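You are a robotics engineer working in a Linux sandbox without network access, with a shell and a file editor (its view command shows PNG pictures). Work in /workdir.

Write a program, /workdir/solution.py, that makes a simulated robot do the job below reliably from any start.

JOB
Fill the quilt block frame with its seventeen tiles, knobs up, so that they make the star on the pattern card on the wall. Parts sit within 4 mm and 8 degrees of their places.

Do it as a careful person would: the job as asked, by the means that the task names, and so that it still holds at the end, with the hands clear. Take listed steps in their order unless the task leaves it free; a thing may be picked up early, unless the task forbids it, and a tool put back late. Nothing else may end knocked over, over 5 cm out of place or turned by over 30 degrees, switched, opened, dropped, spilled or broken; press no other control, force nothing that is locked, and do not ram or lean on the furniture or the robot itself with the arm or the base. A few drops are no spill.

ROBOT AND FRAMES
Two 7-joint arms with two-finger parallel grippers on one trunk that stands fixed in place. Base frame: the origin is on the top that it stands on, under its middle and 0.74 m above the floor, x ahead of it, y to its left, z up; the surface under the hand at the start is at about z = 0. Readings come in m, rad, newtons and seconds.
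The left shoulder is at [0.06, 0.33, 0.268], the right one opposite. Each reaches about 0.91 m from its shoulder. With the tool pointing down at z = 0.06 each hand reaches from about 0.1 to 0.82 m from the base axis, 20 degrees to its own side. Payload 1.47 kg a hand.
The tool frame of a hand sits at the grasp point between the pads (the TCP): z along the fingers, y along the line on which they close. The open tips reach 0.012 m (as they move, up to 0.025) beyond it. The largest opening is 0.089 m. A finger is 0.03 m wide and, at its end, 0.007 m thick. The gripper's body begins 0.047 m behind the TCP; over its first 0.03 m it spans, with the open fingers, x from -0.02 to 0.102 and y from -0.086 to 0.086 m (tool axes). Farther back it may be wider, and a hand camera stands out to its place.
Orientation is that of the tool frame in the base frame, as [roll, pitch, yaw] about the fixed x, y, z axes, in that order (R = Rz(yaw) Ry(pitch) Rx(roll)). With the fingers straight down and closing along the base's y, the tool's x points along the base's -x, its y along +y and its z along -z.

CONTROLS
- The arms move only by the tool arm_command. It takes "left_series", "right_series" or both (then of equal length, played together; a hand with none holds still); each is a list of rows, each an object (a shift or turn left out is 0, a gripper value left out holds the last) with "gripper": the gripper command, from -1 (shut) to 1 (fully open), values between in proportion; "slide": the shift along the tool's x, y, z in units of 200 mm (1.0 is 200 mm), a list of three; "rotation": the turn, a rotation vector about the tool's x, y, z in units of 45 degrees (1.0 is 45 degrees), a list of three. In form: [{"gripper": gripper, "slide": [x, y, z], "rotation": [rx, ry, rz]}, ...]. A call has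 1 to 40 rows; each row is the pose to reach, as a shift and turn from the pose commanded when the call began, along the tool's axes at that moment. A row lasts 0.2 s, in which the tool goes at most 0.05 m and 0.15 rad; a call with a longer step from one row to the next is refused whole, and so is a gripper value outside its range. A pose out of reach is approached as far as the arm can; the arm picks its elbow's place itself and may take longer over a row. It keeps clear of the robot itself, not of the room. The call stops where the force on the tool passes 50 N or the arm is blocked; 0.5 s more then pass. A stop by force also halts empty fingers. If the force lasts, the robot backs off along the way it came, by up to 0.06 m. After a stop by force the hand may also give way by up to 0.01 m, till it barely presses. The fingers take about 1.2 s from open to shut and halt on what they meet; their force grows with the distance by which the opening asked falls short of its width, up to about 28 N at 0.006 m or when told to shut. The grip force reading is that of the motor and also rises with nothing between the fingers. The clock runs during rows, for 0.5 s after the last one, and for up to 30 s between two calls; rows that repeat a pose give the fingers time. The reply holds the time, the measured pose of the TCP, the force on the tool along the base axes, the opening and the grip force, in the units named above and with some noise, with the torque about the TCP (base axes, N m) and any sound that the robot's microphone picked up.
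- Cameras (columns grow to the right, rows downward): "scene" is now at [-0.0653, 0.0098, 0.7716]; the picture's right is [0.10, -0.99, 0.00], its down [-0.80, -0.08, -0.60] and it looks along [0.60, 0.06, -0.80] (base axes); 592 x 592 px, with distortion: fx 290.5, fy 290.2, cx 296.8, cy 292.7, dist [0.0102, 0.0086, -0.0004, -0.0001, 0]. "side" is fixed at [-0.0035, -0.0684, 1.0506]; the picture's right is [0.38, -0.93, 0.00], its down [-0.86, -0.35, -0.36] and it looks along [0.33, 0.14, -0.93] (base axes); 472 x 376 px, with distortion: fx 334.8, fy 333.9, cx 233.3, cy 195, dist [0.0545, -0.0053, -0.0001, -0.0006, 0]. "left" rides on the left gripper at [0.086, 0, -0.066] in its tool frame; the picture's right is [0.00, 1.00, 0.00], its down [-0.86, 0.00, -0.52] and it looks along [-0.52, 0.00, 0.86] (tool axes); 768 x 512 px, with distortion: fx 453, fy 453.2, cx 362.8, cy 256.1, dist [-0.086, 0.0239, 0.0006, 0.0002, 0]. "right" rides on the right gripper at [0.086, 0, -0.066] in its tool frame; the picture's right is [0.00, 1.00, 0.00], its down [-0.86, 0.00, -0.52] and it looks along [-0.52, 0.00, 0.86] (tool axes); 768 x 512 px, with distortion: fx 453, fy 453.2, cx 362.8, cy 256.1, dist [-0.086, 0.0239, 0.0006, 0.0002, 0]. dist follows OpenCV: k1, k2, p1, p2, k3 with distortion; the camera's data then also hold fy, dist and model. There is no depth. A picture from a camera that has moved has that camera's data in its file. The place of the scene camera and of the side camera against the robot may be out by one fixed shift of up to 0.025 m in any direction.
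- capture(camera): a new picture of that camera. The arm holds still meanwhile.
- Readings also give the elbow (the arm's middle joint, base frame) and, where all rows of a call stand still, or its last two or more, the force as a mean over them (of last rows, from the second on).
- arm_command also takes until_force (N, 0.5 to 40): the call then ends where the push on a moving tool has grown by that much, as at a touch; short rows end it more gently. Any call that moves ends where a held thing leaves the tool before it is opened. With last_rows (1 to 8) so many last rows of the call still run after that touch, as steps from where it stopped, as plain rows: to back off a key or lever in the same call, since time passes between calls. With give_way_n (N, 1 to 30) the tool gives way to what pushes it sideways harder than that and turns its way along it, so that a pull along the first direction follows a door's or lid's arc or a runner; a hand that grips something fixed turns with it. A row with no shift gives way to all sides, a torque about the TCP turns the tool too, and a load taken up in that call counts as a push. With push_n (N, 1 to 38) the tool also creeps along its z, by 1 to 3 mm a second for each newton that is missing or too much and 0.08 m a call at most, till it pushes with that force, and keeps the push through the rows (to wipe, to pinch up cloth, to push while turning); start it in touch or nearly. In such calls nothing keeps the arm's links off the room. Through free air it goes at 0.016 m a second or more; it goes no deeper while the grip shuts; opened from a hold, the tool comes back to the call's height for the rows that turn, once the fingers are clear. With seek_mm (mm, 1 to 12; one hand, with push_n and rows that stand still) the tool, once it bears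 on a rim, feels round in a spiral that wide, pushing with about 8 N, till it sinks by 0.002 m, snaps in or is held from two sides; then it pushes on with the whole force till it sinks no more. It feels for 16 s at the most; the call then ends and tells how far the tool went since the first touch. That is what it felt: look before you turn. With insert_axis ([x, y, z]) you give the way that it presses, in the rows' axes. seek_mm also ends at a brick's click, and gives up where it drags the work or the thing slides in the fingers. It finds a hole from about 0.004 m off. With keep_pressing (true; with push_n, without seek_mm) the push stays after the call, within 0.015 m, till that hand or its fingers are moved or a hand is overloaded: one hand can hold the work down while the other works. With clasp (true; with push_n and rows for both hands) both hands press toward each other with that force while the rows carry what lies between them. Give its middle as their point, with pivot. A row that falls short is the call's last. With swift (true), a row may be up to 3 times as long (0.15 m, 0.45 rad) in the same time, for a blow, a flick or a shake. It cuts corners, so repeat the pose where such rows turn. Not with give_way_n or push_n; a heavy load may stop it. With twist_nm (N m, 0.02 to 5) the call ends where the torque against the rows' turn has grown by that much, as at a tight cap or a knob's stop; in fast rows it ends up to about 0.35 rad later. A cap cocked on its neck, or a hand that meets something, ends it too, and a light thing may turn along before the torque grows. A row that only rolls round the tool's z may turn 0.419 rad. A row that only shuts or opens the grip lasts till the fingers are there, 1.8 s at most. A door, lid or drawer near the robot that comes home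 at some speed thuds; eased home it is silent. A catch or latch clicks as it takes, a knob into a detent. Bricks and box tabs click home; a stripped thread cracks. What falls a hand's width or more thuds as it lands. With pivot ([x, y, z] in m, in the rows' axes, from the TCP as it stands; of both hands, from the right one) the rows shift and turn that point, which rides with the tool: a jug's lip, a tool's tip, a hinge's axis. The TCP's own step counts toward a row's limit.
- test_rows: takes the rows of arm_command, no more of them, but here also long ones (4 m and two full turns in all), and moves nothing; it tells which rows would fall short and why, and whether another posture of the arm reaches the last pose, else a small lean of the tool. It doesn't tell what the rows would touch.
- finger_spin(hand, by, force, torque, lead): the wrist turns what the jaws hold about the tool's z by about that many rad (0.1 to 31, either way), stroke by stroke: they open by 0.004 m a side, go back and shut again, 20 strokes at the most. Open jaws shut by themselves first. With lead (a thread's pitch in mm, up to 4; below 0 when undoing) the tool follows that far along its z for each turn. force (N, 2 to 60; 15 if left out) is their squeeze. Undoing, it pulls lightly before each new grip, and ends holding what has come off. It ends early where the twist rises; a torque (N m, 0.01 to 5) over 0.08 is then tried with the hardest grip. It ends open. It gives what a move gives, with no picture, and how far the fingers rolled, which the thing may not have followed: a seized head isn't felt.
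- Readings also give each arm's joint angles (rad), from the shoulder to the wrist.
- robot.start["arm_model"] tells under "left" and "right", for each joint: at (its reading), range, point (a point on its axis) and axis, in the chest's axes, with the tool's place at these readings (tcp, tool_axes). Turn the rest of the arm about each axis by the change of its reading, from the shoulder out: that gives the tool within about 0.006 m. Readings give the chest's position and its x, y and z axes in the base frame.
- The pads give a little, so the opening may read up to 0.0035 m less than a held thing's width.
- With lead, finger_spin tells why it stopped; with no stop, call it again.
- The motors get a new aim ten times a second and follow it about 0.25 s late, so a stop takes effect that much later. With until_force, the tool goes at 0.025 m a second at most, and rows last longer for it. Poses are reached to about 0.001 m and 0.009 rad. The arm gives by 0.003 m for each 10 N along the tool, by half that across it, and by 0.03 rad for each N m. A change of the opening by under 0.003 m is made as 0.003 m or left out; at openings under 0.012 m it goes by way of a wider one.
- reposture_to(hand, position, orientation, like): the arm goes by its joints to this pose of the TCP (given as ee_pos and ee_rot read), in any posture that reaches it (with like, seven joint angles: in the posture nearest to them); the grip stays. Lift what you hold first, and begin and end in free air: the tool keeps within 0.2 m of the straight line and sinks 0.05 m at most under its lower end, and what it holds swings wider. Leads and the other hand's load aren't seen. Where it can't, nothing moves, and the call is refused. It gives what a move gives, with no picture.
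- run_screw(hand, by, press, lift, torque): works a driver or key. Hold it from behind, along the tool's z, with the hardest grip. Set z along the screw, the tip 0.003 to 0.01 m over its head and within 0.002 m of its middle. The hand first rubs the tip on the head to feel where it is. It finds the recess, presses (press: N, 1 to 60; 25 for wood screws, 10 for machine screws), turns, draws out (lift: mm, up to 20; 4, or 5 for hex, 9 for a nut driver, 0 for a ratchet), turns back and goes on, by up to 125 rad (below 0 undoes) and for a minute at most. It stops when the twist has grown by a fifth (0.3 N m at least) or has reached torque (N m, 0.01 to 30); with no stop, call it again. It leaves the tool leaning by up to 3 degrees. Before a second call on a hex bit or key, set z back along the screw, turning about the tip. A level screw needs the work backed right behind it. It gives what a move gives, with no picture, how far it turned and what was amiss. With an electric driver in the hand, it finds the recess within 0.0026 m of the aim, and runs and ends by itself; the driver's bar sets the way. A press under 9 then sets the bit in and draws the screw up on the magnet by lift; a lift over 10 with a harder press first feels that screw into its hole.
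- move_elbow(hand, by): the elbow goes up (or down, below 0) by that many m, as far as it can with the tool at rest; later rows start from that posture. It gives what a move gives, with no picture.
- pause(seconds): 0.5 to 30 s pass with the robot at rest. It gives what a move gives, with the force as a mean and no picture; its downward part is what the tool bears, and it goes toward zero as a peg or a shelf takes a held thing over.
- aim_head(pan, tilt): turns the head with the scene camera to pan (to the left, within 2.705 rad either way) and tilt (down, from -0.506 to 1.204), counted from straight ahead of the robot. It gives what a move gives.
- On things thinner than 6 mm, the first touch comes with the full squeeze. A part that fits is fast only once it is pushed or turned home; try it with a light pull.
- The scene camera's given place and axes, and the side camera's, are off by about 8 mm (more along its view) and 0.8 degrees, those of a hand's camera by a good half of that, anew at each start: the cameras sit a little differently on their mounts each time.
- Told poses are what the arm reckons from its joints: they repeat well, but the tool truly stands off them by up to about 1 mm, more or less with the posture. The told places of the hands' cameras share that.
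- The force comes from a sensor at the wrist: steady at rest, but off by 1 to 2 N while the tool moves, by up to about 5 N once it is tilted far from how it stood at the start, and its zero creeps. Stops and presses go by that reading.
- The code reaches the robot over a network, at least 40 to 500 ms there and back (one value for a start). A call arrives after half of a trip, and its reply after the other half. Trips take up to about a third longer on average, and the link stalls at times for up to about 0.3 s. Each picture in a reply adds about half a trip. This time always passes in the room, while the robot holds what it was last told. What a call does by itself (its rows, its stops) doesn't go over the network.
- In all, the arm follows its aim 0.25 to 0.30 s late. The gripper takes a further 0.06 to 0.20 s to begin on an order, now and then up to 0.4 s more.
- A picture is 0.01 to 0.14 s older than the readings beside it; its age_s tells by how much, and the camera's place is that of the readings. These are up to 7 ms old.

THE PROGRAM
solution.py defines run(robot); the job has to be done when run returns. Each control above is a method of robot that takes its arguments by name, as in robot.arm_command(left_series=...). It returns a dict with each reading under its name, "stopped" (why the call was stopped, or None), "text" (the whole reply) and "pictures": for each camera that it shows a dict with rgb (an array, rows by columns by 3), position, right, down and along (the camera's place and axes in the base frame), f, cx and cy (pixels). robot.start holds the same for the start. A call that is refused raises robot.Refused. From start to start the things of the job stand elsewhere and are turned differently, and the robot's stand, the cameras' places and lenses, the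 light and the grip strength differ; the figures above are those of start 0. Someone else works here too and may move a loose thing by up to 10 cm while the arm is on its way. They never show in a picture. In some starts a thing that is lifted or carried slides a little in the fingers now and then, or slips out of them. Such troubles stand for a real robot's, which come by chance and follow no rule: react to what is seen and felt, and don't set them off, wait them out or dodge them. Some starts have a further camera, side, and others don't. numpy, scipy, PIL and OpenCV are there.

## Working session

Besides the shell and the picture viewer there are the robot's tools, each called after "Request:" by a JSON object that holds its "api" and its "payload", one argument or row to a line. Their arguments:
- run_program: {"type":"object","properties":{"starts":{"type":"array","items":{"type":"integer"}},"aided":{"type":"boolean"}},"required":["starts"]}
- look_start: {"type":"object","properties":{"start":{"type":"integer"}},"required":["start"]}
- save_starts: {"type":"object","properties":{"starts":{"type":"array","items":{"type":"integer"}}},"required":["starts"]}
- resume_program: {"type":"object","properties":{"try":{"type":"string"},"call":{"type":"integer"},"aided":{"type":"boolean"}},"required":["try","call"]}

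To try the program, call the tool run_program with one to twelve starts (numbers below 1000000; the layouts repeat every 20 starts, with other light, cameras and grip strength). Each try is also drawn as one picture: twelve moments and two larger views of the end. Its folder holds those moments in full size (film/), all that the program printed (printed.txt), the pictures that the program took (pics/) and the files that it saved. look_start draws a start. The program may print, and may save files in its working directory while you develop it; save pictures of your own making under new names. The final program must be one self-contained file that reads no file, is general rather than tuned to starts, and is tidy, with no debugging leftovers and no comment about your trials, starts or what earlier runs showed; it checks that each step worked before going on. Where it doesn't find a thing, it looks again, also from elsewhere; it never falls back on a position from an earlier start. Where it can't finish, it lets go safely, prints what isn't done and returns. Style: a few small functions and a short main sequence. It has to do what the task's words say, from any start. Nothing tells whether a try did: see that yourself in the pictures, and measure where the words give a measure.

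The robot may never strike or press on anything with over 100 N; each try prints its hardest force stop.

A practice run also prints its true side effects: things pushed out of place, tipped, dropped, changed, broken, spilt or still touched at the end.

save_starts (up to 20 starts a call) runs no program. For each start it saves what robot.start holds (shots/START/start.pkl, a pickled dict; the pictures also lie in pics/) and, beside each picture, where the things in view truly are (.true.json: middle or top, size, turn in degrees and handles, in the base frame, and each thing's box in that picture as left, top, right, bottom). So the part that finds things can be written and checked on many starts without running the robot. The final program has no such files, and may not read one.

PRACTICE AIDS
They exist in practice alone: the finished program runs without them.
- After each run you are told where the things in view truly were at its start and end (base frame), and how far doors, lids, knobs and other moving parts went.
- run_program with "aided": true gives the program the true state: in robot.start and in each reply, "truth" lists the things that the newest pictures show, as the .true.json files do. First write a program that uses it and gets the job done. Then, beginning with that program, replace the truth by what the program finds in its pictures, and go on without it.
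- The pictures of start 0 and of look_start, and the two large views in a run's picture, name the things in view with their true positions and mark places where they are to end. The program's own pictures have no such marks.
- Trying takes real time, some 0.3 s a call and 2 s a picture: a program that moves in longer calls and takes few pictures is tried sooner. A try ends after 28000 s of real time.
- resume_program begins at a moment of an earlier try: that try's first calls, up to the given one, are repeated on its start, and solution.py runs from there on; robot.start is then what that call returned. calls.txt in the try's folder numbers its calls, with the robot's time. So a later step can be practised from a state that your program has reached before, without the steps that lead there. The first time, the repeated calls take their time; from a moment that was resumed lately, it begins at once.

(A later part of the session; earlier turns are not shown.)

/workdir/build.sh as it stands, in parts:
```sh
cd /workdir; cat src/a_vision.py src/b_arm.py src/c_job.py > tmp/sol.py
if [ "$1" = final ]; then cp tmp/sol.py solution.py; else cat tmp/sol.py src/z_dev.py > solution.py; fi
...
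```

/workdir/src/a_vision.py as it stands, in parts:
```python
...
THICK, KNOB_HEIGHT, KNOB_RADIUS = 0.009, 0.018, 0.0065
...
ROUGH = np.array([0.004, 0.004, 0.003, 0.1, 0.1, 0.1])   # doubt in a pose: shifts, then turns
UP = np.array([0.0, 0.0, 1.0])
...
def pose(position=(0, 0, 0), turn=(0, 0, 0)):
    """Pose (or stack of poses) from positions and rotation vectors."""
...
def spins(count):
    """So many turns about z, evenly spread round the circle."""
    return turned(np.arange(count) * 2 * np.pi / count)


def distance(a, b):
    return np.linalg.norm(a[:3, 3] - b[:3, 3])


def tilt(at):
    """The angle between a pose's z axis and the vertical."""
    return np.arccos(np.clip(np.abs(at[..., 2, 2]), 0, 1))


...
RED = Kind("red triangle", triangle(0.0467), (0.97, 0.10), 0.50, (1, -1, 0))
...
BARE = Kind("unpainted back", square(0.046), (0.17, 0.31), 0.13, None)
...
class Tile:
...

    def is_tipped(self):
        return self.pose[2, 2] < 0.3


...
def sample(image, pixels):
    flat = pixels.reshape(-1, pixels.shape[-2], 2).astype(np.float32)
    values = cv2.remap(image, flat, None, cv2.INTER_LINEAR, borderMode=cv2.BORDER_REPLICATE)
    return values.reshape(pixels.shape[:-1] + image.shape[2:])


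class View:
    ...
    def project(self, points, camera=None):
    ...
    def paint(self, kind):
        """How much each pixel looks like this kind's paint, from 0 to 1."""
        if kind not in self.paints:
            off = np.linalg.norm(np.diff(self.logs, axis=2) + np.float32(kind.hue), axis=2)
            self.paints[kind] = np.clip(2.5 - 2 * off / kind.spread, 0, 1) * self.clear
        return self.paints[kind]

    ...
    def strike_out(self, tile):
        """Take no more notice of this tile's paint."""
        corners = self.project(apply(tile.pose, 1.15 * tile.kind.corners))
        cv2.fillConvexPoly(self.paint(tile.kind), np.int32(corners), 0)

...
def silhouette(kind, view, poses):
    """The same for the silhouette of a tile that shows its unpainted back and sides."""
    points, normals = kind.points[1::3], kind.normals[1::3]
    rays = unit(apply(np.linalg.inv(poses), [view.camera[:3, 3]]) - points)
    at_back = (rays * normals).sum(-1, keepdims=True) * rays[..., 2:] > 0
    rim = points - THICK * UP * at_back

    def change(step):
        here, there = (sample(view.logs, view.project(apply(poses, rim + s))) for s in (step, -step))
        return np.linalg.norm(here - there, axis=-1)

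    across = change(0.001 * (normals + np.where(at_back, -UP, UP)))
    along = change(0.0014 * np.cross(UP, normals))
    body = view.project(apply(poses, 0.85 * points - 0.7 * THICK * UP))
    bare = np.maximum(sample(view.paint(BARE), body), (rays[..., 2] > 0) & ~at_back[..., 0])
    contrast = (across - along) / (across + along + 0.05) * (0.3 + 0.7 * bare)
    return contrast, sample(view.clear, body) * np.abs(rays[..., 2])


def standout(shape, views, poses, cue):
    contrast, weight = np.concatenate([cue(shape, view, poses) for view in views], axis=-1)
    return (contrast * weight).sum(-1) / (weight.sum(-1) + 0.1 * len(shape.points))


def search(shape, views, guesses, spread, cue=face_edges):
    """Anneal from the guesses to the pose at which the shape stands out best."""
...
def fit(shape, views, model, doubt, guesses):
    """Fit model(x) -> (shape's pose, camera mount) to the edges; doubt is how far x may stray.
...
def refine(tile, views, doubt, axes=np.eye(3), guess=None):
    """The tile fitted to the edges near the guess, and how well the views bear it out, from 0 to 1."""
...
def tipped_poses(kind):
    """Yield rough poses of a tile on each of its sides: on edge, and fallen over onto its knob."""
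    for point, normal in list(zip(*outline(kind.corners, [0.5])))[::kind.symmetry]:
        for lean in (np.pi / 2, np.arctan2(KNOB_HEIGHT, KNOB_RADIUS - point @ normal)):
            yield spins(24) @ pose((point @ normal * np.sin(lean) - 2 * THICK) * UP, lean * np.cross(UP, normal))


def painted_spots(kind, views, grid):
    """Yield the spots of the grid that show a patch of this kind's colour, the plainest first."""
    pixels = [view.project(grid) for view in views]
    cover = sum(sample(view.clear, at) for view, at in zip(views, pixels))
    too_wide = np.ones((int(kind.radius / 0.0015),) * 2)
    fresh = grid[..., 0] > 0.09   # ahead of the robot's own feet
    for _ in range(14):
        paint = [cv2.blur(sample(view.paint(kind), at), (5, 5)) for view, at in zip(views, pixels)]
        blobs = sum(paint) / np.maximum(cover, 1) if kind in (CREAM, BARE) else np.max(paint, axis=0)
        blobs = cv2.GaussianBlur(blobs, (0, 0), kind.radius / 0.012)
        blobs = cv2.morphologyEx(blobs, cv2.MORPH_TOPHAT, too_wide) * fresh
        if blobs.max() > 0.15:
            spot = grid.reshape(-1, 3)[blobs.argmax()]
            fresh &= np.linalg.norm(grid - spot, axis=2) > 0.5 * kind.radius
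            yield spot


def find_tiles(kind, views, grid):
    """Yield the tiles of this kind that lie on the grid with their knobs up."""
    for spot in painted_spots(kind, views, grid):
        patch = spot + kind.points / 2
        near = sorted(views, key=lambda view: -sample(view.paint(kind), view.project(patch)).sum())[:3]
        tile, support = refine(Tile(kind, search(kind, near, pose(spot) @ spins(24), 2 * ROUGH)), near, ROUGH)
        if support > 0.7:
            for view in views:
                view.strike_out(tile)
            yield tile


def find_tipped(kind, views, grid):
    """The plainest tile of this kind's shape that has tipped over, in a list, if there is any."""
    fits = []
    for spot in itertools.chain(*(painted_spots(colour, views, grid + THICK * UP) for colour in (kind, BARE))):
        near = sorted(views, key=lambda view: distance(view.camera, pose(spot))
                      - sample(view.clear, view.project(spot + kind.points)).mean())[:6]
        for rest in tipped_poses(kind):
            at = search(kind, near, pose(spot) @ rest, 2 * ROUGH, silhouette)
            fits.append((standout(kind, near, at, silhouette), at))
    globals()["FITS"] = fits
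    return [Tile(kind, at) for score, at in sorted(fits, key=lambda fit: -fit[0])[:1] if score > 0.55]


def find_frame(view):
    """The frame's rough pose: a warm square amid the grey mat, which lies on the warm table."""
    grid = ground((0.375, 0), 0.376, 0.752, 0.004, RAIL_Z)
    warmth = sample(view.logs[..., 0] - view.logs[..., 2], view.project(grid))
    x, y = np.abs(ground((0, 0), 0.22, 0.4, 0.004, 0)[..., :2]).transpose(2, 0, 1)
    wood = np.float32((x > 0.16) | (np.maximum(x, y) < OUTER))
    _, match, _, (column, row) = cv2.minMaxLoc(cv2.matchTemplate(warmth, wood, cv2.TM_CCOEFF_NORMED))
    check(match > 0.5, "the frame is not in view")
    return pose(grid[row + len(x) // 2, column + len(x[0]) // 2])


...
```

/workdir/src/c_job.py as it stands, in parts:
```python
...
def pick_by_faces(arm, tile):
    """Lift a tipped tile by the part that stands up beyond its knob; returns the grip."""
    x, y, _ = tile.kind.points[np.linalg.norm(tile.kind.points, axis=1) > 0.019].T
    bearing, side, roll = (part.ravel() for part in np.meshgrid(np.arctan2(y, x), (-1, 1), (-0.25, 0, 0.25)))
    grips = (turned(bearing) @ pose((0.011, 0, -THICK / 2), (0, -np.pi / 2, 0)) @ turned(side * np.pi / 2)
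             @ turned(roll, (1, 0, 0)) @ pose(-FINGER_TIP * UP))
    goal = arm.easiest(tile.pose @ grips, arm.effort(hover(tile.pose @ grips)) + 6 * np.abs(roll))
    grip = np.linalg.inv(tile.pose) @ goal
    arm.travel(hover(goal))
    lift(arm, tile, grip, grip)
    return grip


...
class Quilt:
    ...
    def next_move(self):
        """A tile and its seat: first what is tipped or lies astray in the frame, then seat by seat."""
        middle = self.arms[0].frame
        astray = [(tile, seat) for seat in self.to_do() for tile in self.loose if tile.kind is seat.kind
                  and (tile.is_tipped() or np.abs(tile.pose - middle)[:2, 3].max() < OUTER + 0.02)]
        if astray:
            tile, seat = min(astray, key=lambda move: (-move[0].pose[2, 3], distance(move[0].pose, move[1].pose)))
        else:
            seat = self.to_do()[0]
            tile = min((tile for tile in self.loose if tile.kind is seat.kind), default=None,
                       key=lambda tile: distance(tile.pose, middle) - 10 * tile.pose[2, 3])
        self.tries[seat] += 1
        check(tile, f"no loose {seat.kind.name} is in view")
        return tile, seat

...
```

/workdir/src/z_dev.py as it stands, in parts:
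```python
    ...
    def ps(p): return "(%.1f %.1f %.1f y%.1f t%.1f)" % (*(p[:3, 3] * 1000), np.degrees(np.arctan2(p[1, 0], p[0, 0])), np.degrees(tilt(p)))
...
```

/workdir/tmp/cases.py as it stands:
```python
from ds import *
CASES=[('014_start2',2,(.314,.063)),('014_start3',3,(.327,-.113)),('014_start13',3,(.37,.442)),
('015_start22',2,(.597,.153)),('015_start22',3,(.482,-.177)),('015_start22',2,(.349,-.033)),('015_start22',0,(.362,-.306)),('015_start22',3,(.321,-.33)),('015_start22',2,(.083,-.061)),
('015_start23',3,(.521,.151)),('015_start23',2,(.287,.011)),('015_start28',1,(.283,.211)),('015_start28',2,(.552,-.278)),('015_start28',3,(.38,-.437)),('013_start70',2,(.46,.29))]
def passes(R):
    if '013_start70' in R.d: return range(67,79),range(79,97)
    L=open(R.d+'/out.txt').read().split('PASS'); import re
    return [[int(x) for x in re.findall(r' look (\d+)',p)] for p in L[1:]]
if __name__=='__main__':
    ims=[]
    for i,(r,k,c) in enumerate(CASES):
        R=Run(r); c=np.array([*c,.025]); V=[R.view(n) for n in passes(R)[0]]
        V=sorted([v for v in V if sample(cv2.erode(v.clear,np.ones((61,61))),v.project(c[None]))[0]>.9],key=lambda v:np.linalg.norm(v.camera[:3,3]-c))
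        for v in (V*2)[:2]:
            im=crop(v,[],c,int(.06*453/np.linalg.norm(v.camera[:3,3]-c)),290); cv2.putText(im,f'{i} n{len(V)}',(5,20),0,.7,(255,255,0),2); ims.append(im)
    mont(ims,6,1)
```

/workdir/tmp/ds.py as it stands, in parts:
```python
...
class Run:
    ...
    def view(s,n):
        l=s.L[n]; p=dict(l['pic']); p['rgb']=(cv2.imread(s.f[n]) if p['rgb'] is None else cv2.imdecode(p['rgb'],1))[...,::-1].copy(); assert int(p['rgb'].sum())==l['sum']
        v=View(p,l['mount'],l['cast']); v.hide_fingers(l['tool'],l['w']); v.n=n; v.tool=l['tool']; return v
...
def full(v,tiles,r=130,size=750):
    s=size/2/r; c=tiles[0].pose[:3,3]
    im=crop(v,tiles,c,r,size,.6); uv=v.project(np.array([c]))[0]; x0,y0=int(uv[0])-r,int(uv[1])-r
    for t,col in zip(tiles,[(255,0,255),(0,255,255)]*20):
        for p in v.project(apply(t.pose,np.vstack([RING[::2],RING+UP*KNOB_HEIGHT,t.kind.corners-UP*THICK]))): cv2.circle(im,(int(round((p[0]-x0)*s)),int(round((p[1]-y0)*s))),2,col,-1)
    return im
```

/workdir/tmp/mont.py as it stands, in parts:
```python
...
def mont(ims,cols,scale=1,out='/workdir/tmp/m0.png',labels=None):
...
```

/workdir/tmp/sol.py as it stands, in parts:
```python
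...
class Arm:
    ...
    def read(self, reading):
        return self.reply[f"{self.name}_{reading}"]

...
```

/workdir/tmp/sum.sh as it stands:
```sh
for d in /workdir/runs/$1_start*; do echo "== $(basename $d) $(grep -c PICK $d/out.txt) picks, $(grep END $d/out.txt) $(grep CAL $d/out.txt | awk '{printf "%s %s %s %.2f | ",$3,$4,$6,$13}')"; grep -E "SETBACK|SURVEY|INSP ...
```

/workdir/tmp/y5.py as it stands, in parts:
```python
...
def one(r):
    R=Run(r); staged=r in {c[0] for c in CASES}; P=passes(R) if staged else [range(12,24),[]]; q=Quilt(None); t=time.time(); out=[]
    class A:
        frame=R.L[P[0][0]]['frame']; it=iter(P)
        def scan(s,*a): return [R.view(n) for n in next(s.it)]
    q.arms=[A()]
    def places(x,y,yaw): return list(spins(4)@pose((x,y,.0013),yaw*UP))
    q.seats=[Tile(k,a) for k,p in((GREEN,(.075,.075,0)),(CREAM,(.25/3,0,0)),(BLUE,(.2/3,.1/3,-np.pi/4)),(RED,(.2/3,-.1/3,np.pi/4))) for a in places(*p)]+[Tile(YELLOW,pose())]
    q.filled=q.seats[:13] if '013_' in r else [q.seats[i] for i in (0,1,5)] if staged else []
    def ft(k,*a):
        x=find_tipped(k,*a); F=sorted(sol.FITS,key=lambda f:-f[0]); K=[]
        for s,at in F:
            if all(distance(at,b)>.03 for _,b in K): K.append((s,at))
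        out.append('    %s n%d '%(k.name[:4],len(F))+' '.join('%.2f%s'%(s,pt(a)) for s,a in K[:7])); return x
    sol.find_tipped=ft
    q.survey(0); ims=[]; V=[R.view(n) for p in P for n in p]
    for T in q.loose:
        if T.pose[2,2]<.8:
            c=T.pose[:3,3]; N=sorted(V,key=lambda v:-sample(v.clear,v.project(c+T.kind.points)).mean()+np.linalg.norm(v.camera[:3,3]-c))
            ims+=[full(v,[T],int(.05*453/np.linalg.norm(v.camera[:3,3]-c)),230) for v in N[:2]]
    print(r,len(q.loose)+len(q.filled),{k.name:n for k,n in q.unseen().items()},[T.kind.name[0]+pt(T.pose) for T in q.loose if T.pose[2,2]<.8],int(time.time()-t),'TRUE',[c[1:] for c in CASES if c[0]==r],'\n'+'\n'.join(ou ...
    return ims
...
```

View /workdir/tmp/m0.png

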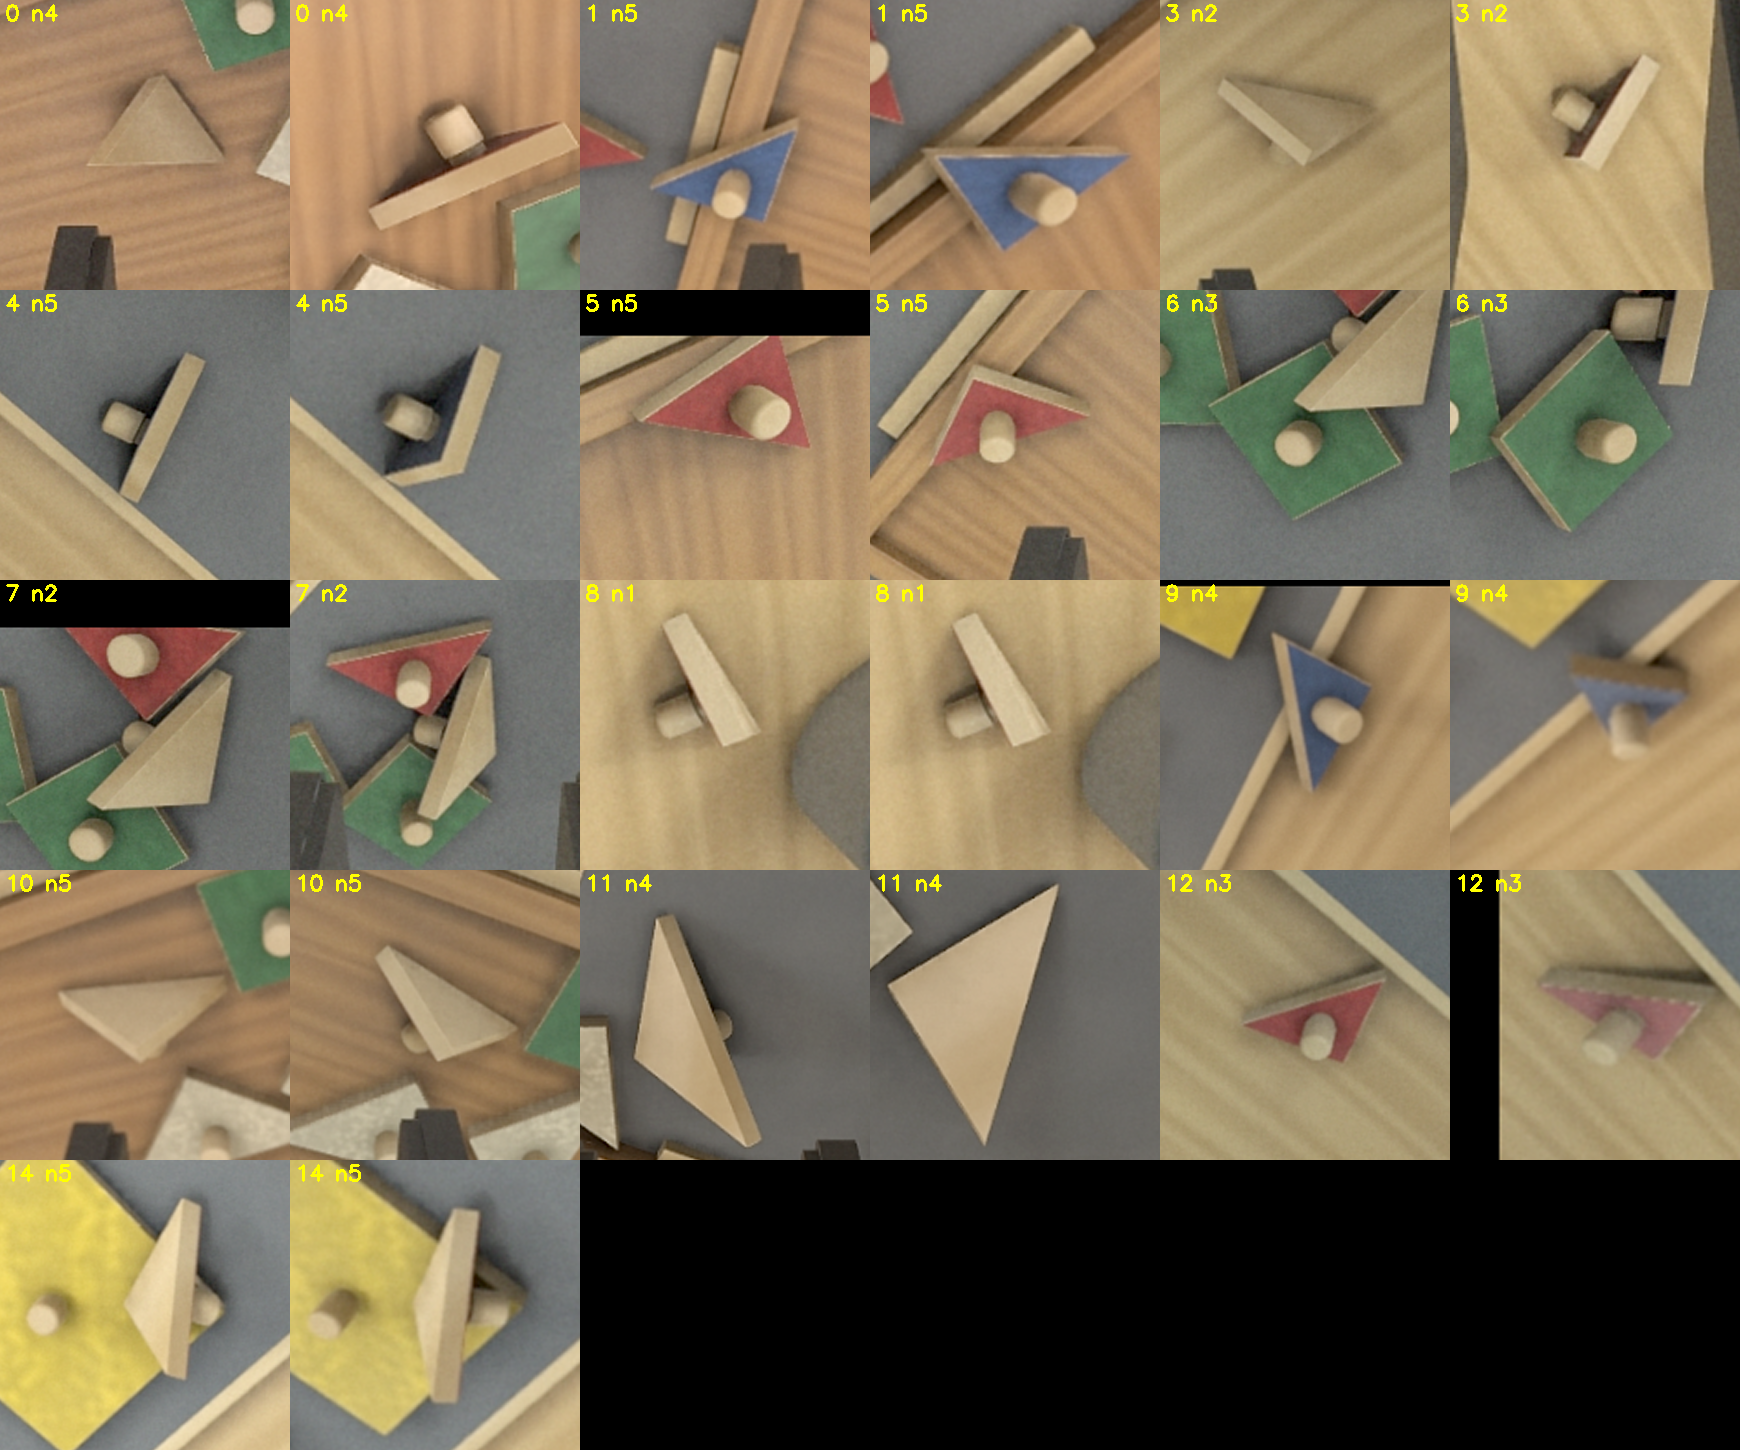

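```bash
cd /workdir && python3 - <<'EOF'
p='src/a_vision.py'; s=open(p).read()
s=s.replace('''    bare = np.maximum(sample(view.paint(BARE), body), (rays[..., 2] > 0) & ~at_back[..., 0])
    contrast = (across - along) / (across + along + 0.05) * (0.3 + 0.7 * bare)
''','''    on_face = (rays[..., 2] > 0) & ~at_back[..., 0]
    colour = np.where(on_face, sample(view.paint(kind), body), sample(view.paint(BARE), body))
    contrast = (across - along) / (across + along + 0.05) * (0.3 + 0.7 * colour)
''').replace("of a tile that shows its unpainted back and sides.","of the whole tile, with its unpainted back and sides.")
s=s.replace("else np.max(paint, axis=0)\n","else np.max(paint, axis=0)\n")
open(p,'w').write(s)
EOF
sh build.sh; cd tmp; sed -i 's/else \[range(12,24),\[\]\]/else [range(12,24),range(12,13)]/' y5.py
export OMP_NUM_THREADS=1 OPENBLAS_NUM_THREADS=1; timeout 570 python3 y5.py
```

```text
013_start70 17 {} ['r(464 303 34 T118)'] 17 TRUE [(2, (0.46, 0.29))] 
    red  n84 0.72(464 303 34 T118) 0.46(201 -338 13 T95) 0.46(417 -414 18 T109) 0.42(179 -354 31 T120) 0.39(104 -401 23 T116) 0.35(131 -362 25 T107) 0.33(135 -320 7 T129)
014_start13 17 {} ['b(378 432 24 T122)', 'r(378 432 26 T125)'] 32 TRUE [(3, (0.37, 0.442))] 
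    blue n84 0.57(378 432 24 T122) 0.56(535 262 12 T87) 0.45(106 -403 17 T108) 0.42(105 401 16 T116) 0.41(205 481 41 T128) 0.34(208 481 1 T107) 0.33(175 -464 39 T127)
    red  n84 0.57(378 432 26 T125) 0.55(536 262 11 T87) 0.45(107 -398 14 T109) 0.43(209 480 29 T123) 0.43(105 401 15 T118) 0.34(186 448 19 T123) 0.32(187 -454 30 T118)
014_start3 17 {} [] 3 TRUE [(3, (0.327, -0.113))] 

014_start2 17 {} ['r(304 70 33 T124)'] 24 TRUE [(2, (0.314, 0.063))] 
    red  n120 0.61(304 70 33 T124) 0.41(183 492 34 T76) 0.39(125 -388 25 T141) 0.37(127 -356 13 T114) 0.35(209 -431 13 T134) 0.33(198 535 23 T119) 0.33(179 -409 5 T120)
015_start23 17 {} ['r(285 11 30 T110)'] 21 TRUE [(3, (0.521, 0.151)), (2, (0.287, 0.011))] 
    red  n108 0.70(285 11 30 T110) 0.44(105 -396 9 T109) 0.42(104 401 13 T114) 0.42(194 -386 3 T99) 0.40(178 359 18 T83) 0.40(183 -340 37 T105) 0.38(206 482 18 T108)
015_start22 15 {'blue triangle': 1, 'red triangle': 1} ['b(322 -319 23 T120)', 'r(321 -319 23 T122)'] 36 TRUE [(2, (0.597, 0.153)), (3, (0.482, -0.177)), (2, (0.349, -0.033)), (0, (0.362, -0.306)), (3, (0.321, -0.33)), (2, (0.083, -0.061))] 
    blue n90 0.76(322 -319 23 T120) 0.63(480 -177 20 T108) 0.39(120 -383 19 T136) 0.38(183 490 29 T122) 0.37(210 528 23 T113) 0.34(178 -408 44 T123) 0.33(380 410 16 T103)
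    red  n114 0.75(321 -319 23 T122) 0.64(480 -176 21 T108) 0.58(596 153 12 T108) 0.39(185 481 22 T110) 0.39(120 -383 23 T124) 0.35(208 532 7 T108) 0.35(371 409 26 T105)
008_start13 16 {'red triangle': 1} [] 16 TRUE [] 
    red  n90 0.48(527 260 19 T125) 0.45(536 282 40 T121) 0.41(204 -324 26 T66) 0.36(439 -275 17 T90) 0.35(323 371 22 T96) 0.35(339 233 26 T86) 0.34(205 352 29 T79)
015_start28 17 {} ['c(274 196 26 T135)'] 31 TRUE [(1, (0.283, 0.211)), (2, (0.552, -0.278)), (3, (0.38, -0.437))] 
    crea n168 0.82(274 196 26 T135) 0.45(97 -409 4 T130) 0.42(110 407 7 T115) 0.41(154 339 10 T133) 0.40(105 -419 42 T109) 0.36(163 305 21 T96) 0.35(164 -477 40 T141)
009_start33 16 {'red triangle': 1} [] 16 TRUE [] 
    red  n90 0.50(535 270 35 T123) 0.42(203 -325 25 T68) 0.38(131 372 17 T140) 0.38(193 322 20 T74) 0.36(327 370 23 T91) 0.35(151 356 37 T88) 0.34(173 -318 3 T74)
012_start53 16 {'red triangle': 1} [] 15 TRUE [] 
    red  n84 0.44(207 308 27 T69) 0.40(202 -302 21 T68) 0.36(193 271 20 T69) 0.34(324 217 12 T86) 0.34(203 -332 28 T78) 0.34(160 365 15 T75) 0.32(343 234 30 T85)
```

View /workdir/tmp/m0.png

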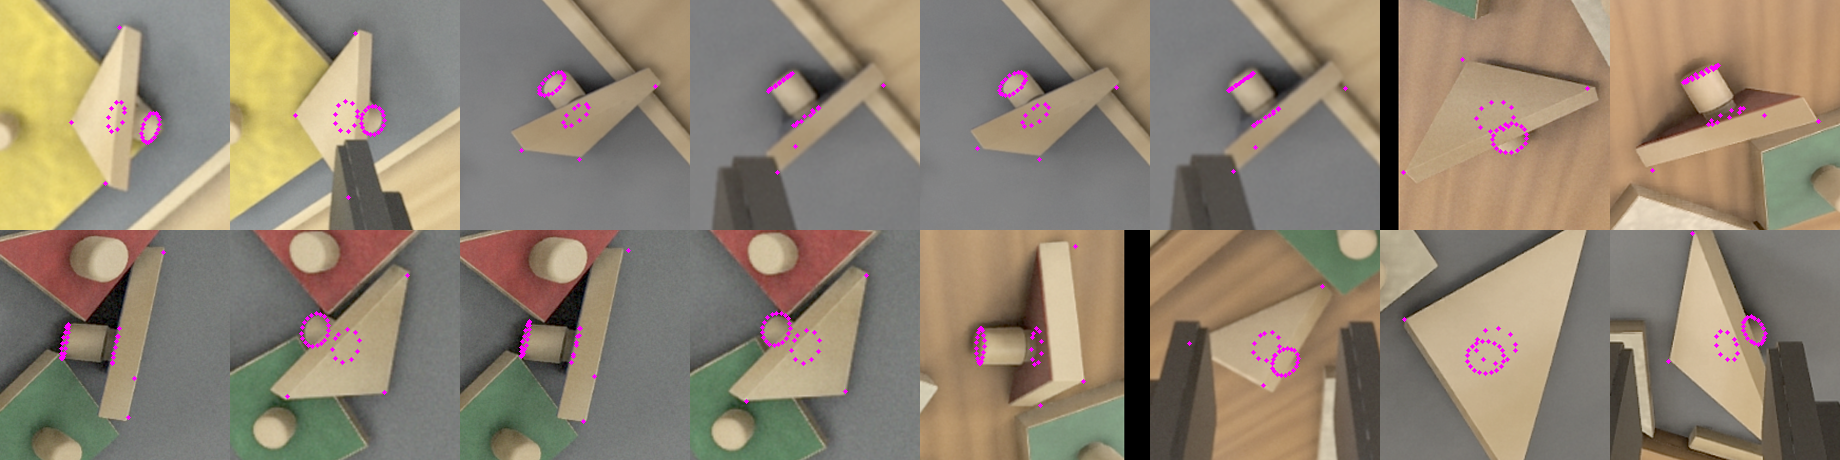

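```bash
cd /workdir/tmp; cat > y6.py <<'EOF'
from cases import *
ims=[]
for r in ['008_start13','009_start33','012_start53','014_start13']:
    R=Run(r); P=passes(R) if '014' in r else [range(12,24)]
    F=[f for l in R.L for f in l['fits'] if f[0]==2 and f[3]>.7 and abs(f[2][2,2])<.5 and np.linalg.norm(f[2][:2,3]-(.525,.262))<.04]
    print(r,[(ps(f[2]),round(f[3],2),len(f[4])) for f in F])
    T=Tile(RED,F[0][2]); c=T.pose[:3,3]; V=[R.view(n) for p in P for n in p]
    N=sorted(V,key=lambda v:-sample(v.clear,v.project(c+T.kind.points)).mean()+np.linalg.norm(v.camera[:3,3]-c))[:6]
    print(standout(RED,N,T.pose,silhouette),[round(float(standout(RED,[v],T.pose,silhouette)),2) for v in N])
    at=search(RED,N,T.pose[None],ROUGH/2,silhouette); print(ps(at),standout(RED,N,at,silhouette))
    ims+=[full(v,[T],int(.05*453/np.linalg.norm(v.camera[:3,3]-c)),300) for v in N]
mont(ims,6,1)
EOF
export OMP_NUM_THREADS=1 OPENBLAS_NUM_THREADS=1; python3 y6.py
```

```text
008_start13 []Traceback (most recent call last):
  File "/workdir/tmp/y6.py", line 7, in <module>
    T=Tile(RED,F[0][2]); c=T.pose[:3,3]; V=[R.view(n) for p in P for n in p]
               ~^^^
IndexError: list index out of range
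```

View /workdir/tmp/m0.png

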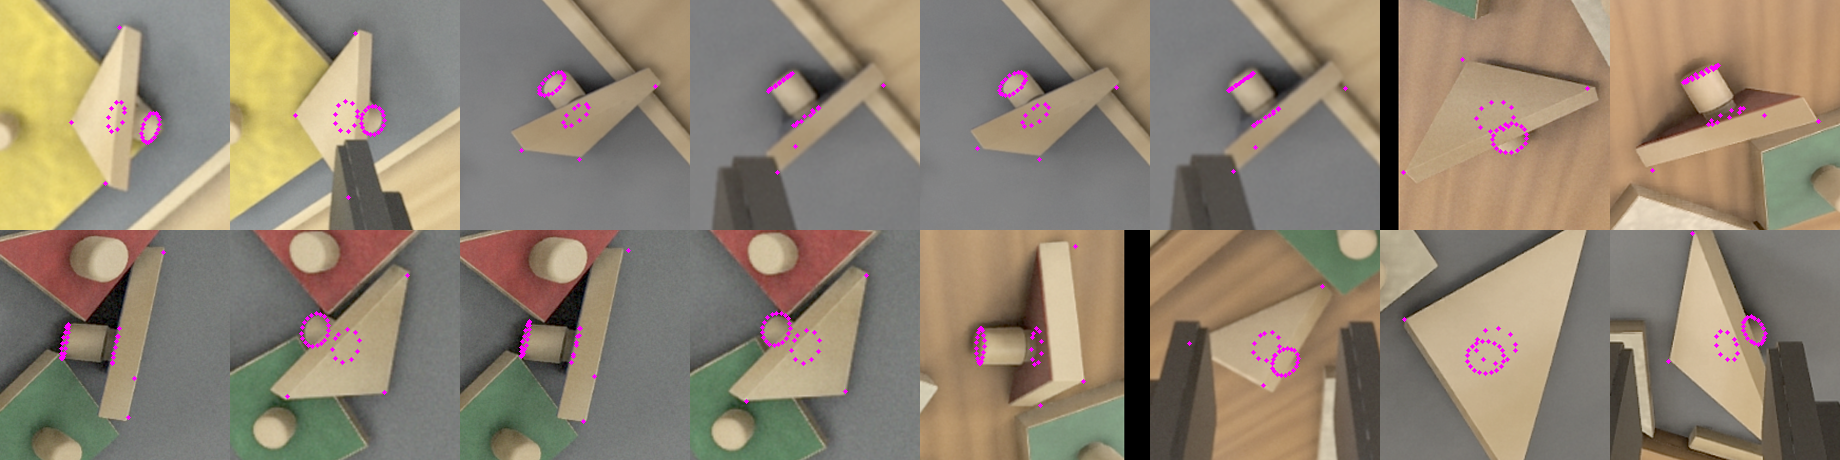

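```bash
cd /workdir/tmp; sed -i "s/\['008_start13','009_start33','012_start53','014_start13'\]/['009_start33','012_start53','014_start13','008_start13']/; s/T=Tile(RED,F\[0\]\[2\]);/T=Tile(RED,F[0][2]) if F else T;/" y6.py
export OMP_NUM_THREADS=1 OPENBLAS_NUM_THREADS=1; python3 y6.py; sh sum.sh 012 | grep -A1 start53;  sh sum.sh 009 | grep -A1 start33
```

```text
009_start33 [('(546.1 263.9 12.1 y113.1 t90.0)', np.float64(1.0), 3), ('(552.2 266.2 23.2 y-51.1 t65.1)', np.float64(0.87), 3), ('(546.2 263.9 11.7 y173.5 t89.2)', np.float64(1.0), 1)]
0.43414715879095916 [0.31, 0.3, 0.25, 0.0, 0.0, 0.0]
(546.1 264.3 12.8 y-52.0 t89.0) 0.46260160675452455
012_start53 [('(545.6 264.4 11.7 y136.0 t89.9)', np.float64(1.0), 3), ('(548.4 262.2 18.8 y-51.4 t66.0)', np.float64(0.87), 3), ('(545.5 264.3 11.4 y170.7 t89.2)', np.float64(1.0), 1)]
0.428478105372653 [0.3, 0.29, 0.25, 0.0, 0.0, 0.0]
(546.3 264.4 12.6 y-7.2 t87.8) 0.4562797094424419
014_start13 [('(544.7 264.6 12.1 y133.9 t89.3)', np.float64(0.77), 3)]
0.42160199467683535 [0.19, 0.01, 0.36, 0.33, 0.21, 0.23]
(544.4 264.3 11.3 y-160.0 t87.5) 0.5054030058287811
008_start13 []
0.43421593454887875 [0.3, 0.3, 0.25, 0.0, 0.0, 0.0]
(545.4 264.7 13.5 y-40.4 t89.4) 0.45974839295328124
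== 012_start53 18 picks,  668 END (340.2 -0.2 y-0.0 0.96 | (339.6 -0.0 y-0.0 0.96 | 
[17 + 0];a red triangle needs a straighter grip;ggggccccbbbbrr---;[3 + 14];ggggccccbbbbrrrry;
== 009_start33 18 picks,  768 END (340.3 -0.9 y-0.0 0.95 | (339.5 -0.3 y0.1 0.98 | 
[17 + 0];a red triangle needs a straighter grip;ggggccccbbbbrr---;[3 + 14];ggggccccbbbbrrrry;
```

View /workdir/tmp/m0.png

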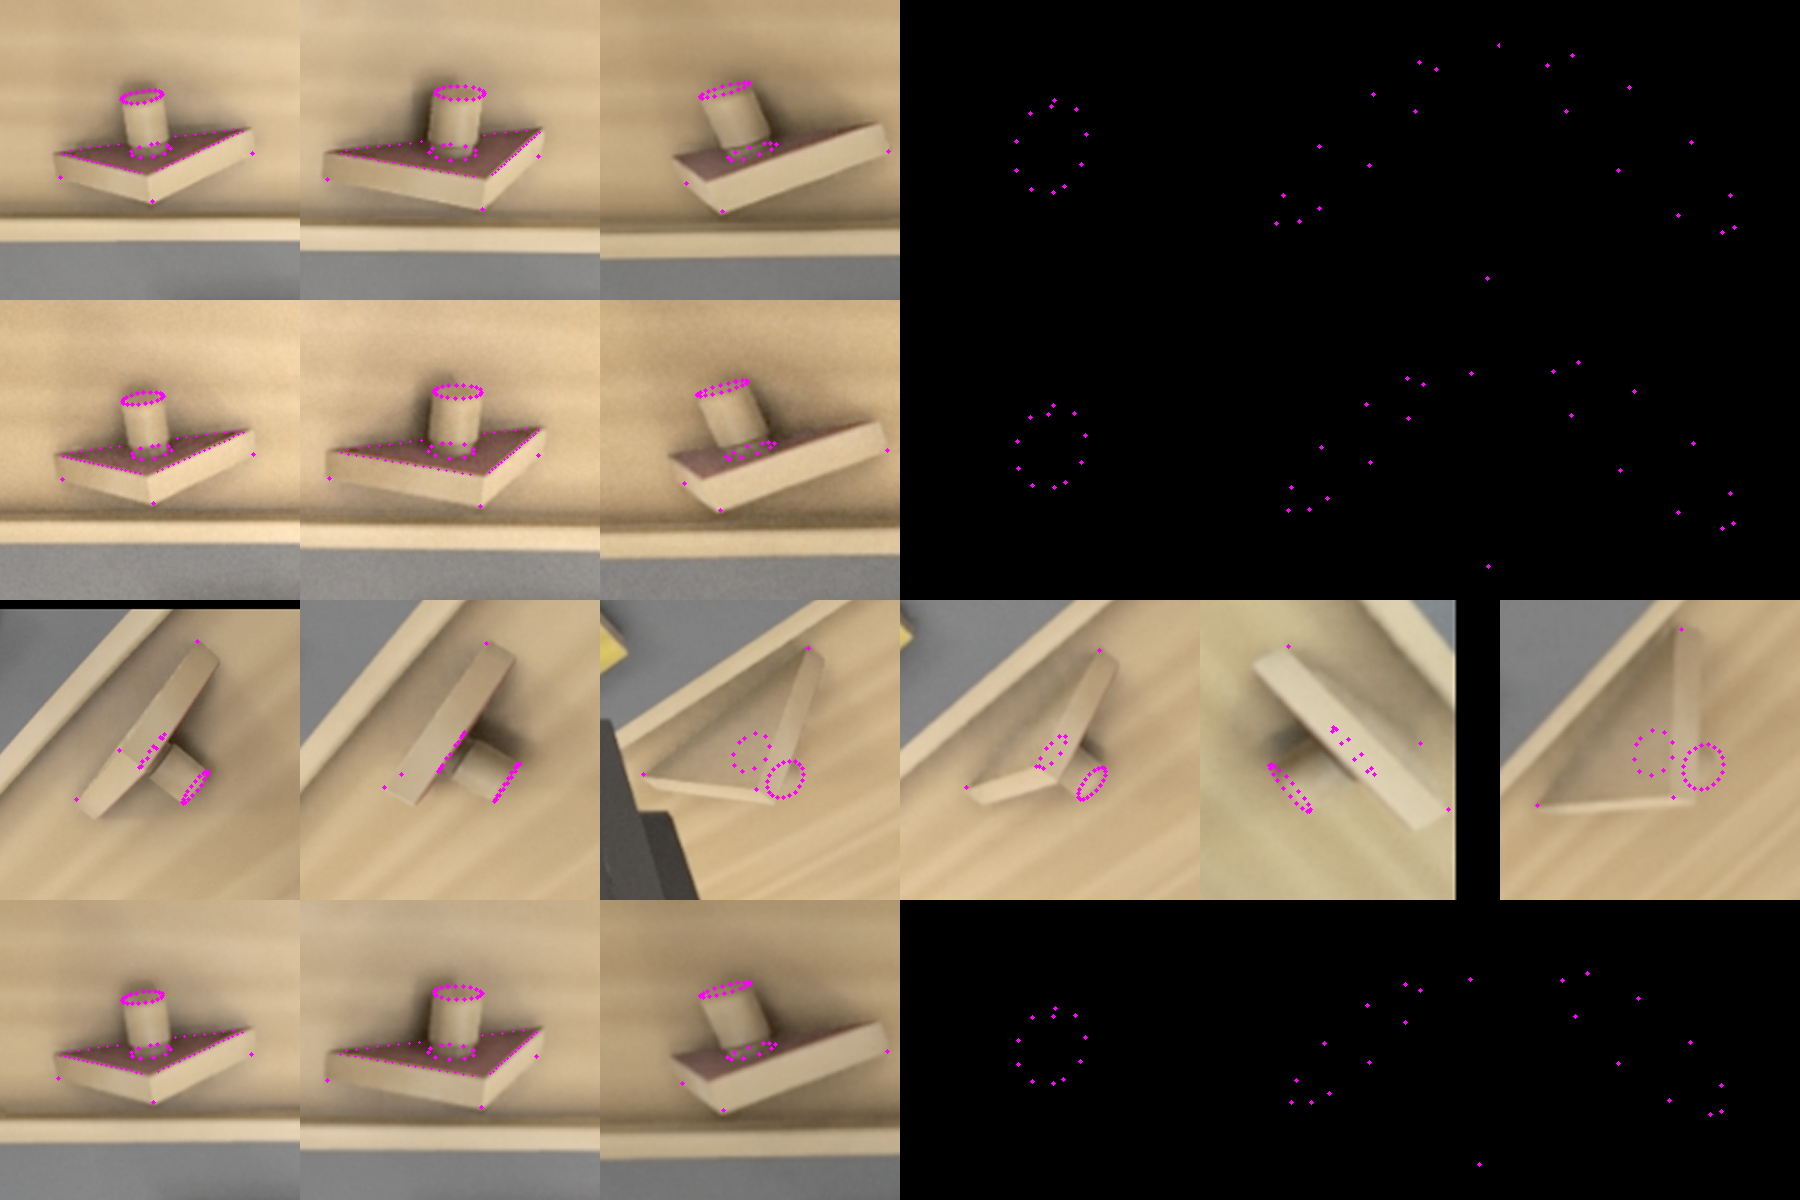

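```bash
cd /workdir && cp src_016pre/a_vision.py src_016pre/c_job.py src_016pre/z_dev.py src/ && python3 - <<'EOF'
p='src/a_vision.py'; s=open(p).read()
a=s.index('def find_tiles'); b=s.index('def find_frame')
s=s[:a]+'''def nearest_views(views, kind, spot):
    return sorted(views, key=lambda view: distance(view.camera, pose(spot))
                  - sample(view.clear, view.project(spot + kind.points)).mean())[:6]


def find_tiles(kind, views, grid):
    """Yield the tiles of this kind whose paint shows over the grid, those with the knob up first."""
    for rests in ([spins(24)], list(tipped_poses(kind))):
        for spot in painted_spots(kind, views, grid):
            patch = spot + kind.points / 2
            near = sorted(views, key=lambda view: -sample(view.paint(kind), view.project(patch)).sum())[:3]
            guesses = [Tile(kind, search(kind, near, pose(spot) @ rest, 2 * ROUGH)) for rest in rests]
            tile, support = max((refine(guess, near, ROUGH) for guess in guesses), key=lambda fit: fit[1])
            solid = standout(kind, nearest_views(views, kind, spot), tile.pose, silhouette)
            if support > 0.7 and tilt(tile.pose) > 0.15: print("      claim", kind.name, (tile.pose[:3, 3] * 1000).round(), np.degrees(np.arccos(tile.pose[2, 2])).round(), support.round(2), solid.round(2))
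            if support > 0.7 and (tilt(tile.pose) < 0.7 or solid > 0.3):
                for view in views:
                    view.strike_out(tile)
                yield tile


def find_overturned(kind, views, grid):
    """The plainest tile of this kind's shape that lies with its paint down, in a list, if any."""
    fits = []
    for spot in painted_spots(BARE, views, grid + THICK * UP):
        near = nearest_views(views, kind, spot)
        for rest in tipped_poses(kind, onto_knob=True):
            tile = Tile(kind, search(kind, near, pose(spot - THICK * UP) @ rest, 2 * ROUGH, silhouette))
            fits.append((tile, standout(kind, near, tile.pose, silhouette) * tile.is_overturned()))
    globals()["FITS"] = [(s, t.pose) for t, s in fits]
    return [tile for tile, score in sorted(fits, key=lambda fit: -fit[1])[:1] if score > 0.55]


'''+s[b:]
s=s.replace('''    def is_tipped(self):
        return self.pose[2, 2] < 0.3''','''    def is_overturned(self):
        return self.pose[2, 2] < -0.17''')
open(p,'w').write(s)
p='src/c_job.py'; s=open(p).read().replace('is_tipped','is_overturned').replace('what is tipped','what is overturned').replace('Lift a tipped tile','Lift an overturned tile'); open(p,'w').write(s)
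EOF
sh build.sh; cd tmp; sed -i 's/find_tipped/find_overturned/g' y5.py
export OMP_NUM_THREADS=1 OPENBLAS_NUM_THREADS=1; timeout 570 python3 y5.py
```

```text
013_start70 17 {} ['r(464 303 32 T118)'] 11 TRUE [(2, (0.46, 0.29))] 
    red  n42 0.71(464 303 32 T118) 0.44(183 -346 18 T128) 0.44(412 -414 20 T106) 0.39(104 -402 24 T117) 0.38(192 -315 37 T109) 0.35(130 -357 19 T103) 0.34(136 -317 29 T123)
014_start13 17 {} ['b(378 433 25 T123)', 'r(378 432 25 T121)'] 21 TRUE [(3, (0.37, 0.442))] 
    blue n42 0.63(378 433 25 T123) 0.44(107 -397 14 T109) 0.43(521 261 24 T129) 0.43(104 401 11 T113) 0.37(208 478 24 T133) 0.33(185 -462 37 T119) 0.30(178 -477 9 T127)
    red  n42 0.64(378 432 25 T121) 0.46(523 258 16 T105) 0.45(106 -396 9 T110) 0.43(104 401 15 T118) 0.40(96 -415 35 T130) 0.38(207 479 25 T105) 0.35(316 342 18 T109)
014_start3 17 {} [] 3 TRUE [(3, (0.327, -0.113))] 

      claim red triangle [312. 114.   8.] 115.0 0.93 0.01
      claim red triangle [310.  90.  19.] 119.0 1.0 0.04
      claim red triangle [313. 101.  13.] 119.0 1.0 0.1
      claim red triangle [315. 108.  10.] 118.0 1.0 0.04
      claim red triangle [312. 115.   8.] 114.0 0.93 0.01
      claim red triangle [306.  73.  28.] 121.0 1.0 0.21
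      claim red triangle [298.  82.  16.] 115.0 0.88 0.11
014_start2 17 {} ['r(304 70 33 T125)'] 16 TRUE [(2, (0.314, 0.063))] 
    red  n42 0.61(304 70 33 T125) 0.38(126 -389 29 T136) 0.36(208 -431 15 T131) 0.34(207 532 30 T107) 0.33(180 -401 22 T120) 0.31(182 502 29 T113) 0.31(182 -422 47 T118)
      claim blue triangle [527. 158.  15.] 30.0 0.92 0.35
      claim red triangle [286.  11.  28.] 106.0 1.0 0.67
015_start23 17 {} ['r(286 11 28 T106)'] 4 TRUE [(3, (0.521, 0.151)), (2, (0.287, 0.011))] 

      claim red triangle [344. -44.  33.] 14.0 0.98 0.47
      claim red triangle [586. 119.  28.] 106.0 1.0 0.08
      claim blue triangle [ 487. -179.   20.] 122.0 1.0 0.14
      claim red triangle [589. 133.  23.] 110.0 0.97 0.07
      claim red triangle [592. 120.  28.] 107.0 0.96 0.04
      claim red triangle [590. 121.  27.] 107.0 0.89 0.07
      claim red triangle [592. 145.  17.] 109.0 0.97 0.03
      claim red triangle [599. 130.  24.] 106.0 0.91 0.05
015_start22 15 {'blue triangle': 1, 'red triangle': 1} ['b(322 -319 23 T121)', 'r(321 -318 21 T121)'] 23 TRUE [(2, (0.597, 0.153)), (3, (0.482, -0.177)), (2, (0.349, -0.033)), (0, (0.362, -0.306)), (3, (0.321, -0.33)), (2, (0.083, -0.061))] 
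    blue n42 0.76(322 -319 23 T121) 0.65(480 -176 21 T110) 0.39(210 529 27 T123) 0.34(127 -384 21 T129) 0.34(188 -398 29 T116) 0.30(174 496 20 T107) 0.30(208 -433 12 T137)
    red  n42 0.76(321 -318 21 T121) 0.65(480 -177 21 T111) 0.37(189 487 26 T107) 0.36(125 -386 22 T143) 0.34(185 -386 26 T110) 0.33(377 410 19 T106) 0.33(199 530 21 T121)
      claim green square [ 186. -173.   16.] 12.0 1.0 0.51
      claim cream triangle [190. 375.  18.] 11.0 1.0 0.62
      claim red triangle [545. 265.  12.] 91.0 0.77 0.47
008_start13 17 {} ['r(545 265 12 T91)'] 3 TRUE [] 

      claim cream triangle [187. 317.  17.] 9.0 1.0 0.58
      claim cream triangle [249. 228.  14.] 93.0 0.87 0.06
      claim cream triangle [265. 198.  32.] 120.0 0.93 0.04
      claim cream triangle [ 105. -261.   33.] 110.0 0.95 0.21
      claim blue triangle [ 378. -426.   28.] 12.0 0.99 0.43
      claim red triangle [ 557. -268.   11.] 11.0 1.0 0.45
      claim red triangle [ 355. -454.   20.] 27.0 0.88 0.21
      claim cream triangle [250. 228.  14.] 88.0 0.77 0.08
      claim cream triangle [282. 208.  32.] 118.0 0.71 0.04
015_start28 17 {} ['c(274 196 26 T135)'] 22 TRUE [(1, (0.283, 0.211)), (2, (0.552, -0.278)), (3, (0.38, -0.437))] 
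    crea n42 0.82(274 196 26 T135) 0.44(97 -411 15 T121) 0.42(111 412 18 T118) 0.40(150 348 14 T127) 0.34(167 -478 23 T130) 0.31(167 509 18 T140) 0.31(129 297 32 T104)
      claim green square [ 186. -173.   16.] 12.0 1.0 0.53
      claim cream triangle [190. 375.  17.] 11.0 0.99 0.58
      claim red triangle [546. 264.  11.] 90.0 0.83 0.48
009_start33 17 {} ['r(546 264 11 T90)'] 3 TRUE [] 

      claim green square [ 187. -173.   17.] 12.0 0.99 0.51
      claim cream triangle [190. 375.  17.] 11.0 0.99 0.58
012_start53 16 {'red triangle': 1} [] 10 TRUE [] 
    red  n42 0.45(328 221 11 T104) 0.43(212 308 20 T125) 0.42(188 382 13 T115) 0.41(205 -327 11 T132) 0.38(129 325 14 T123) 0.37(171 283 -8 T121) 0.34(176 -303 48 T117)
```

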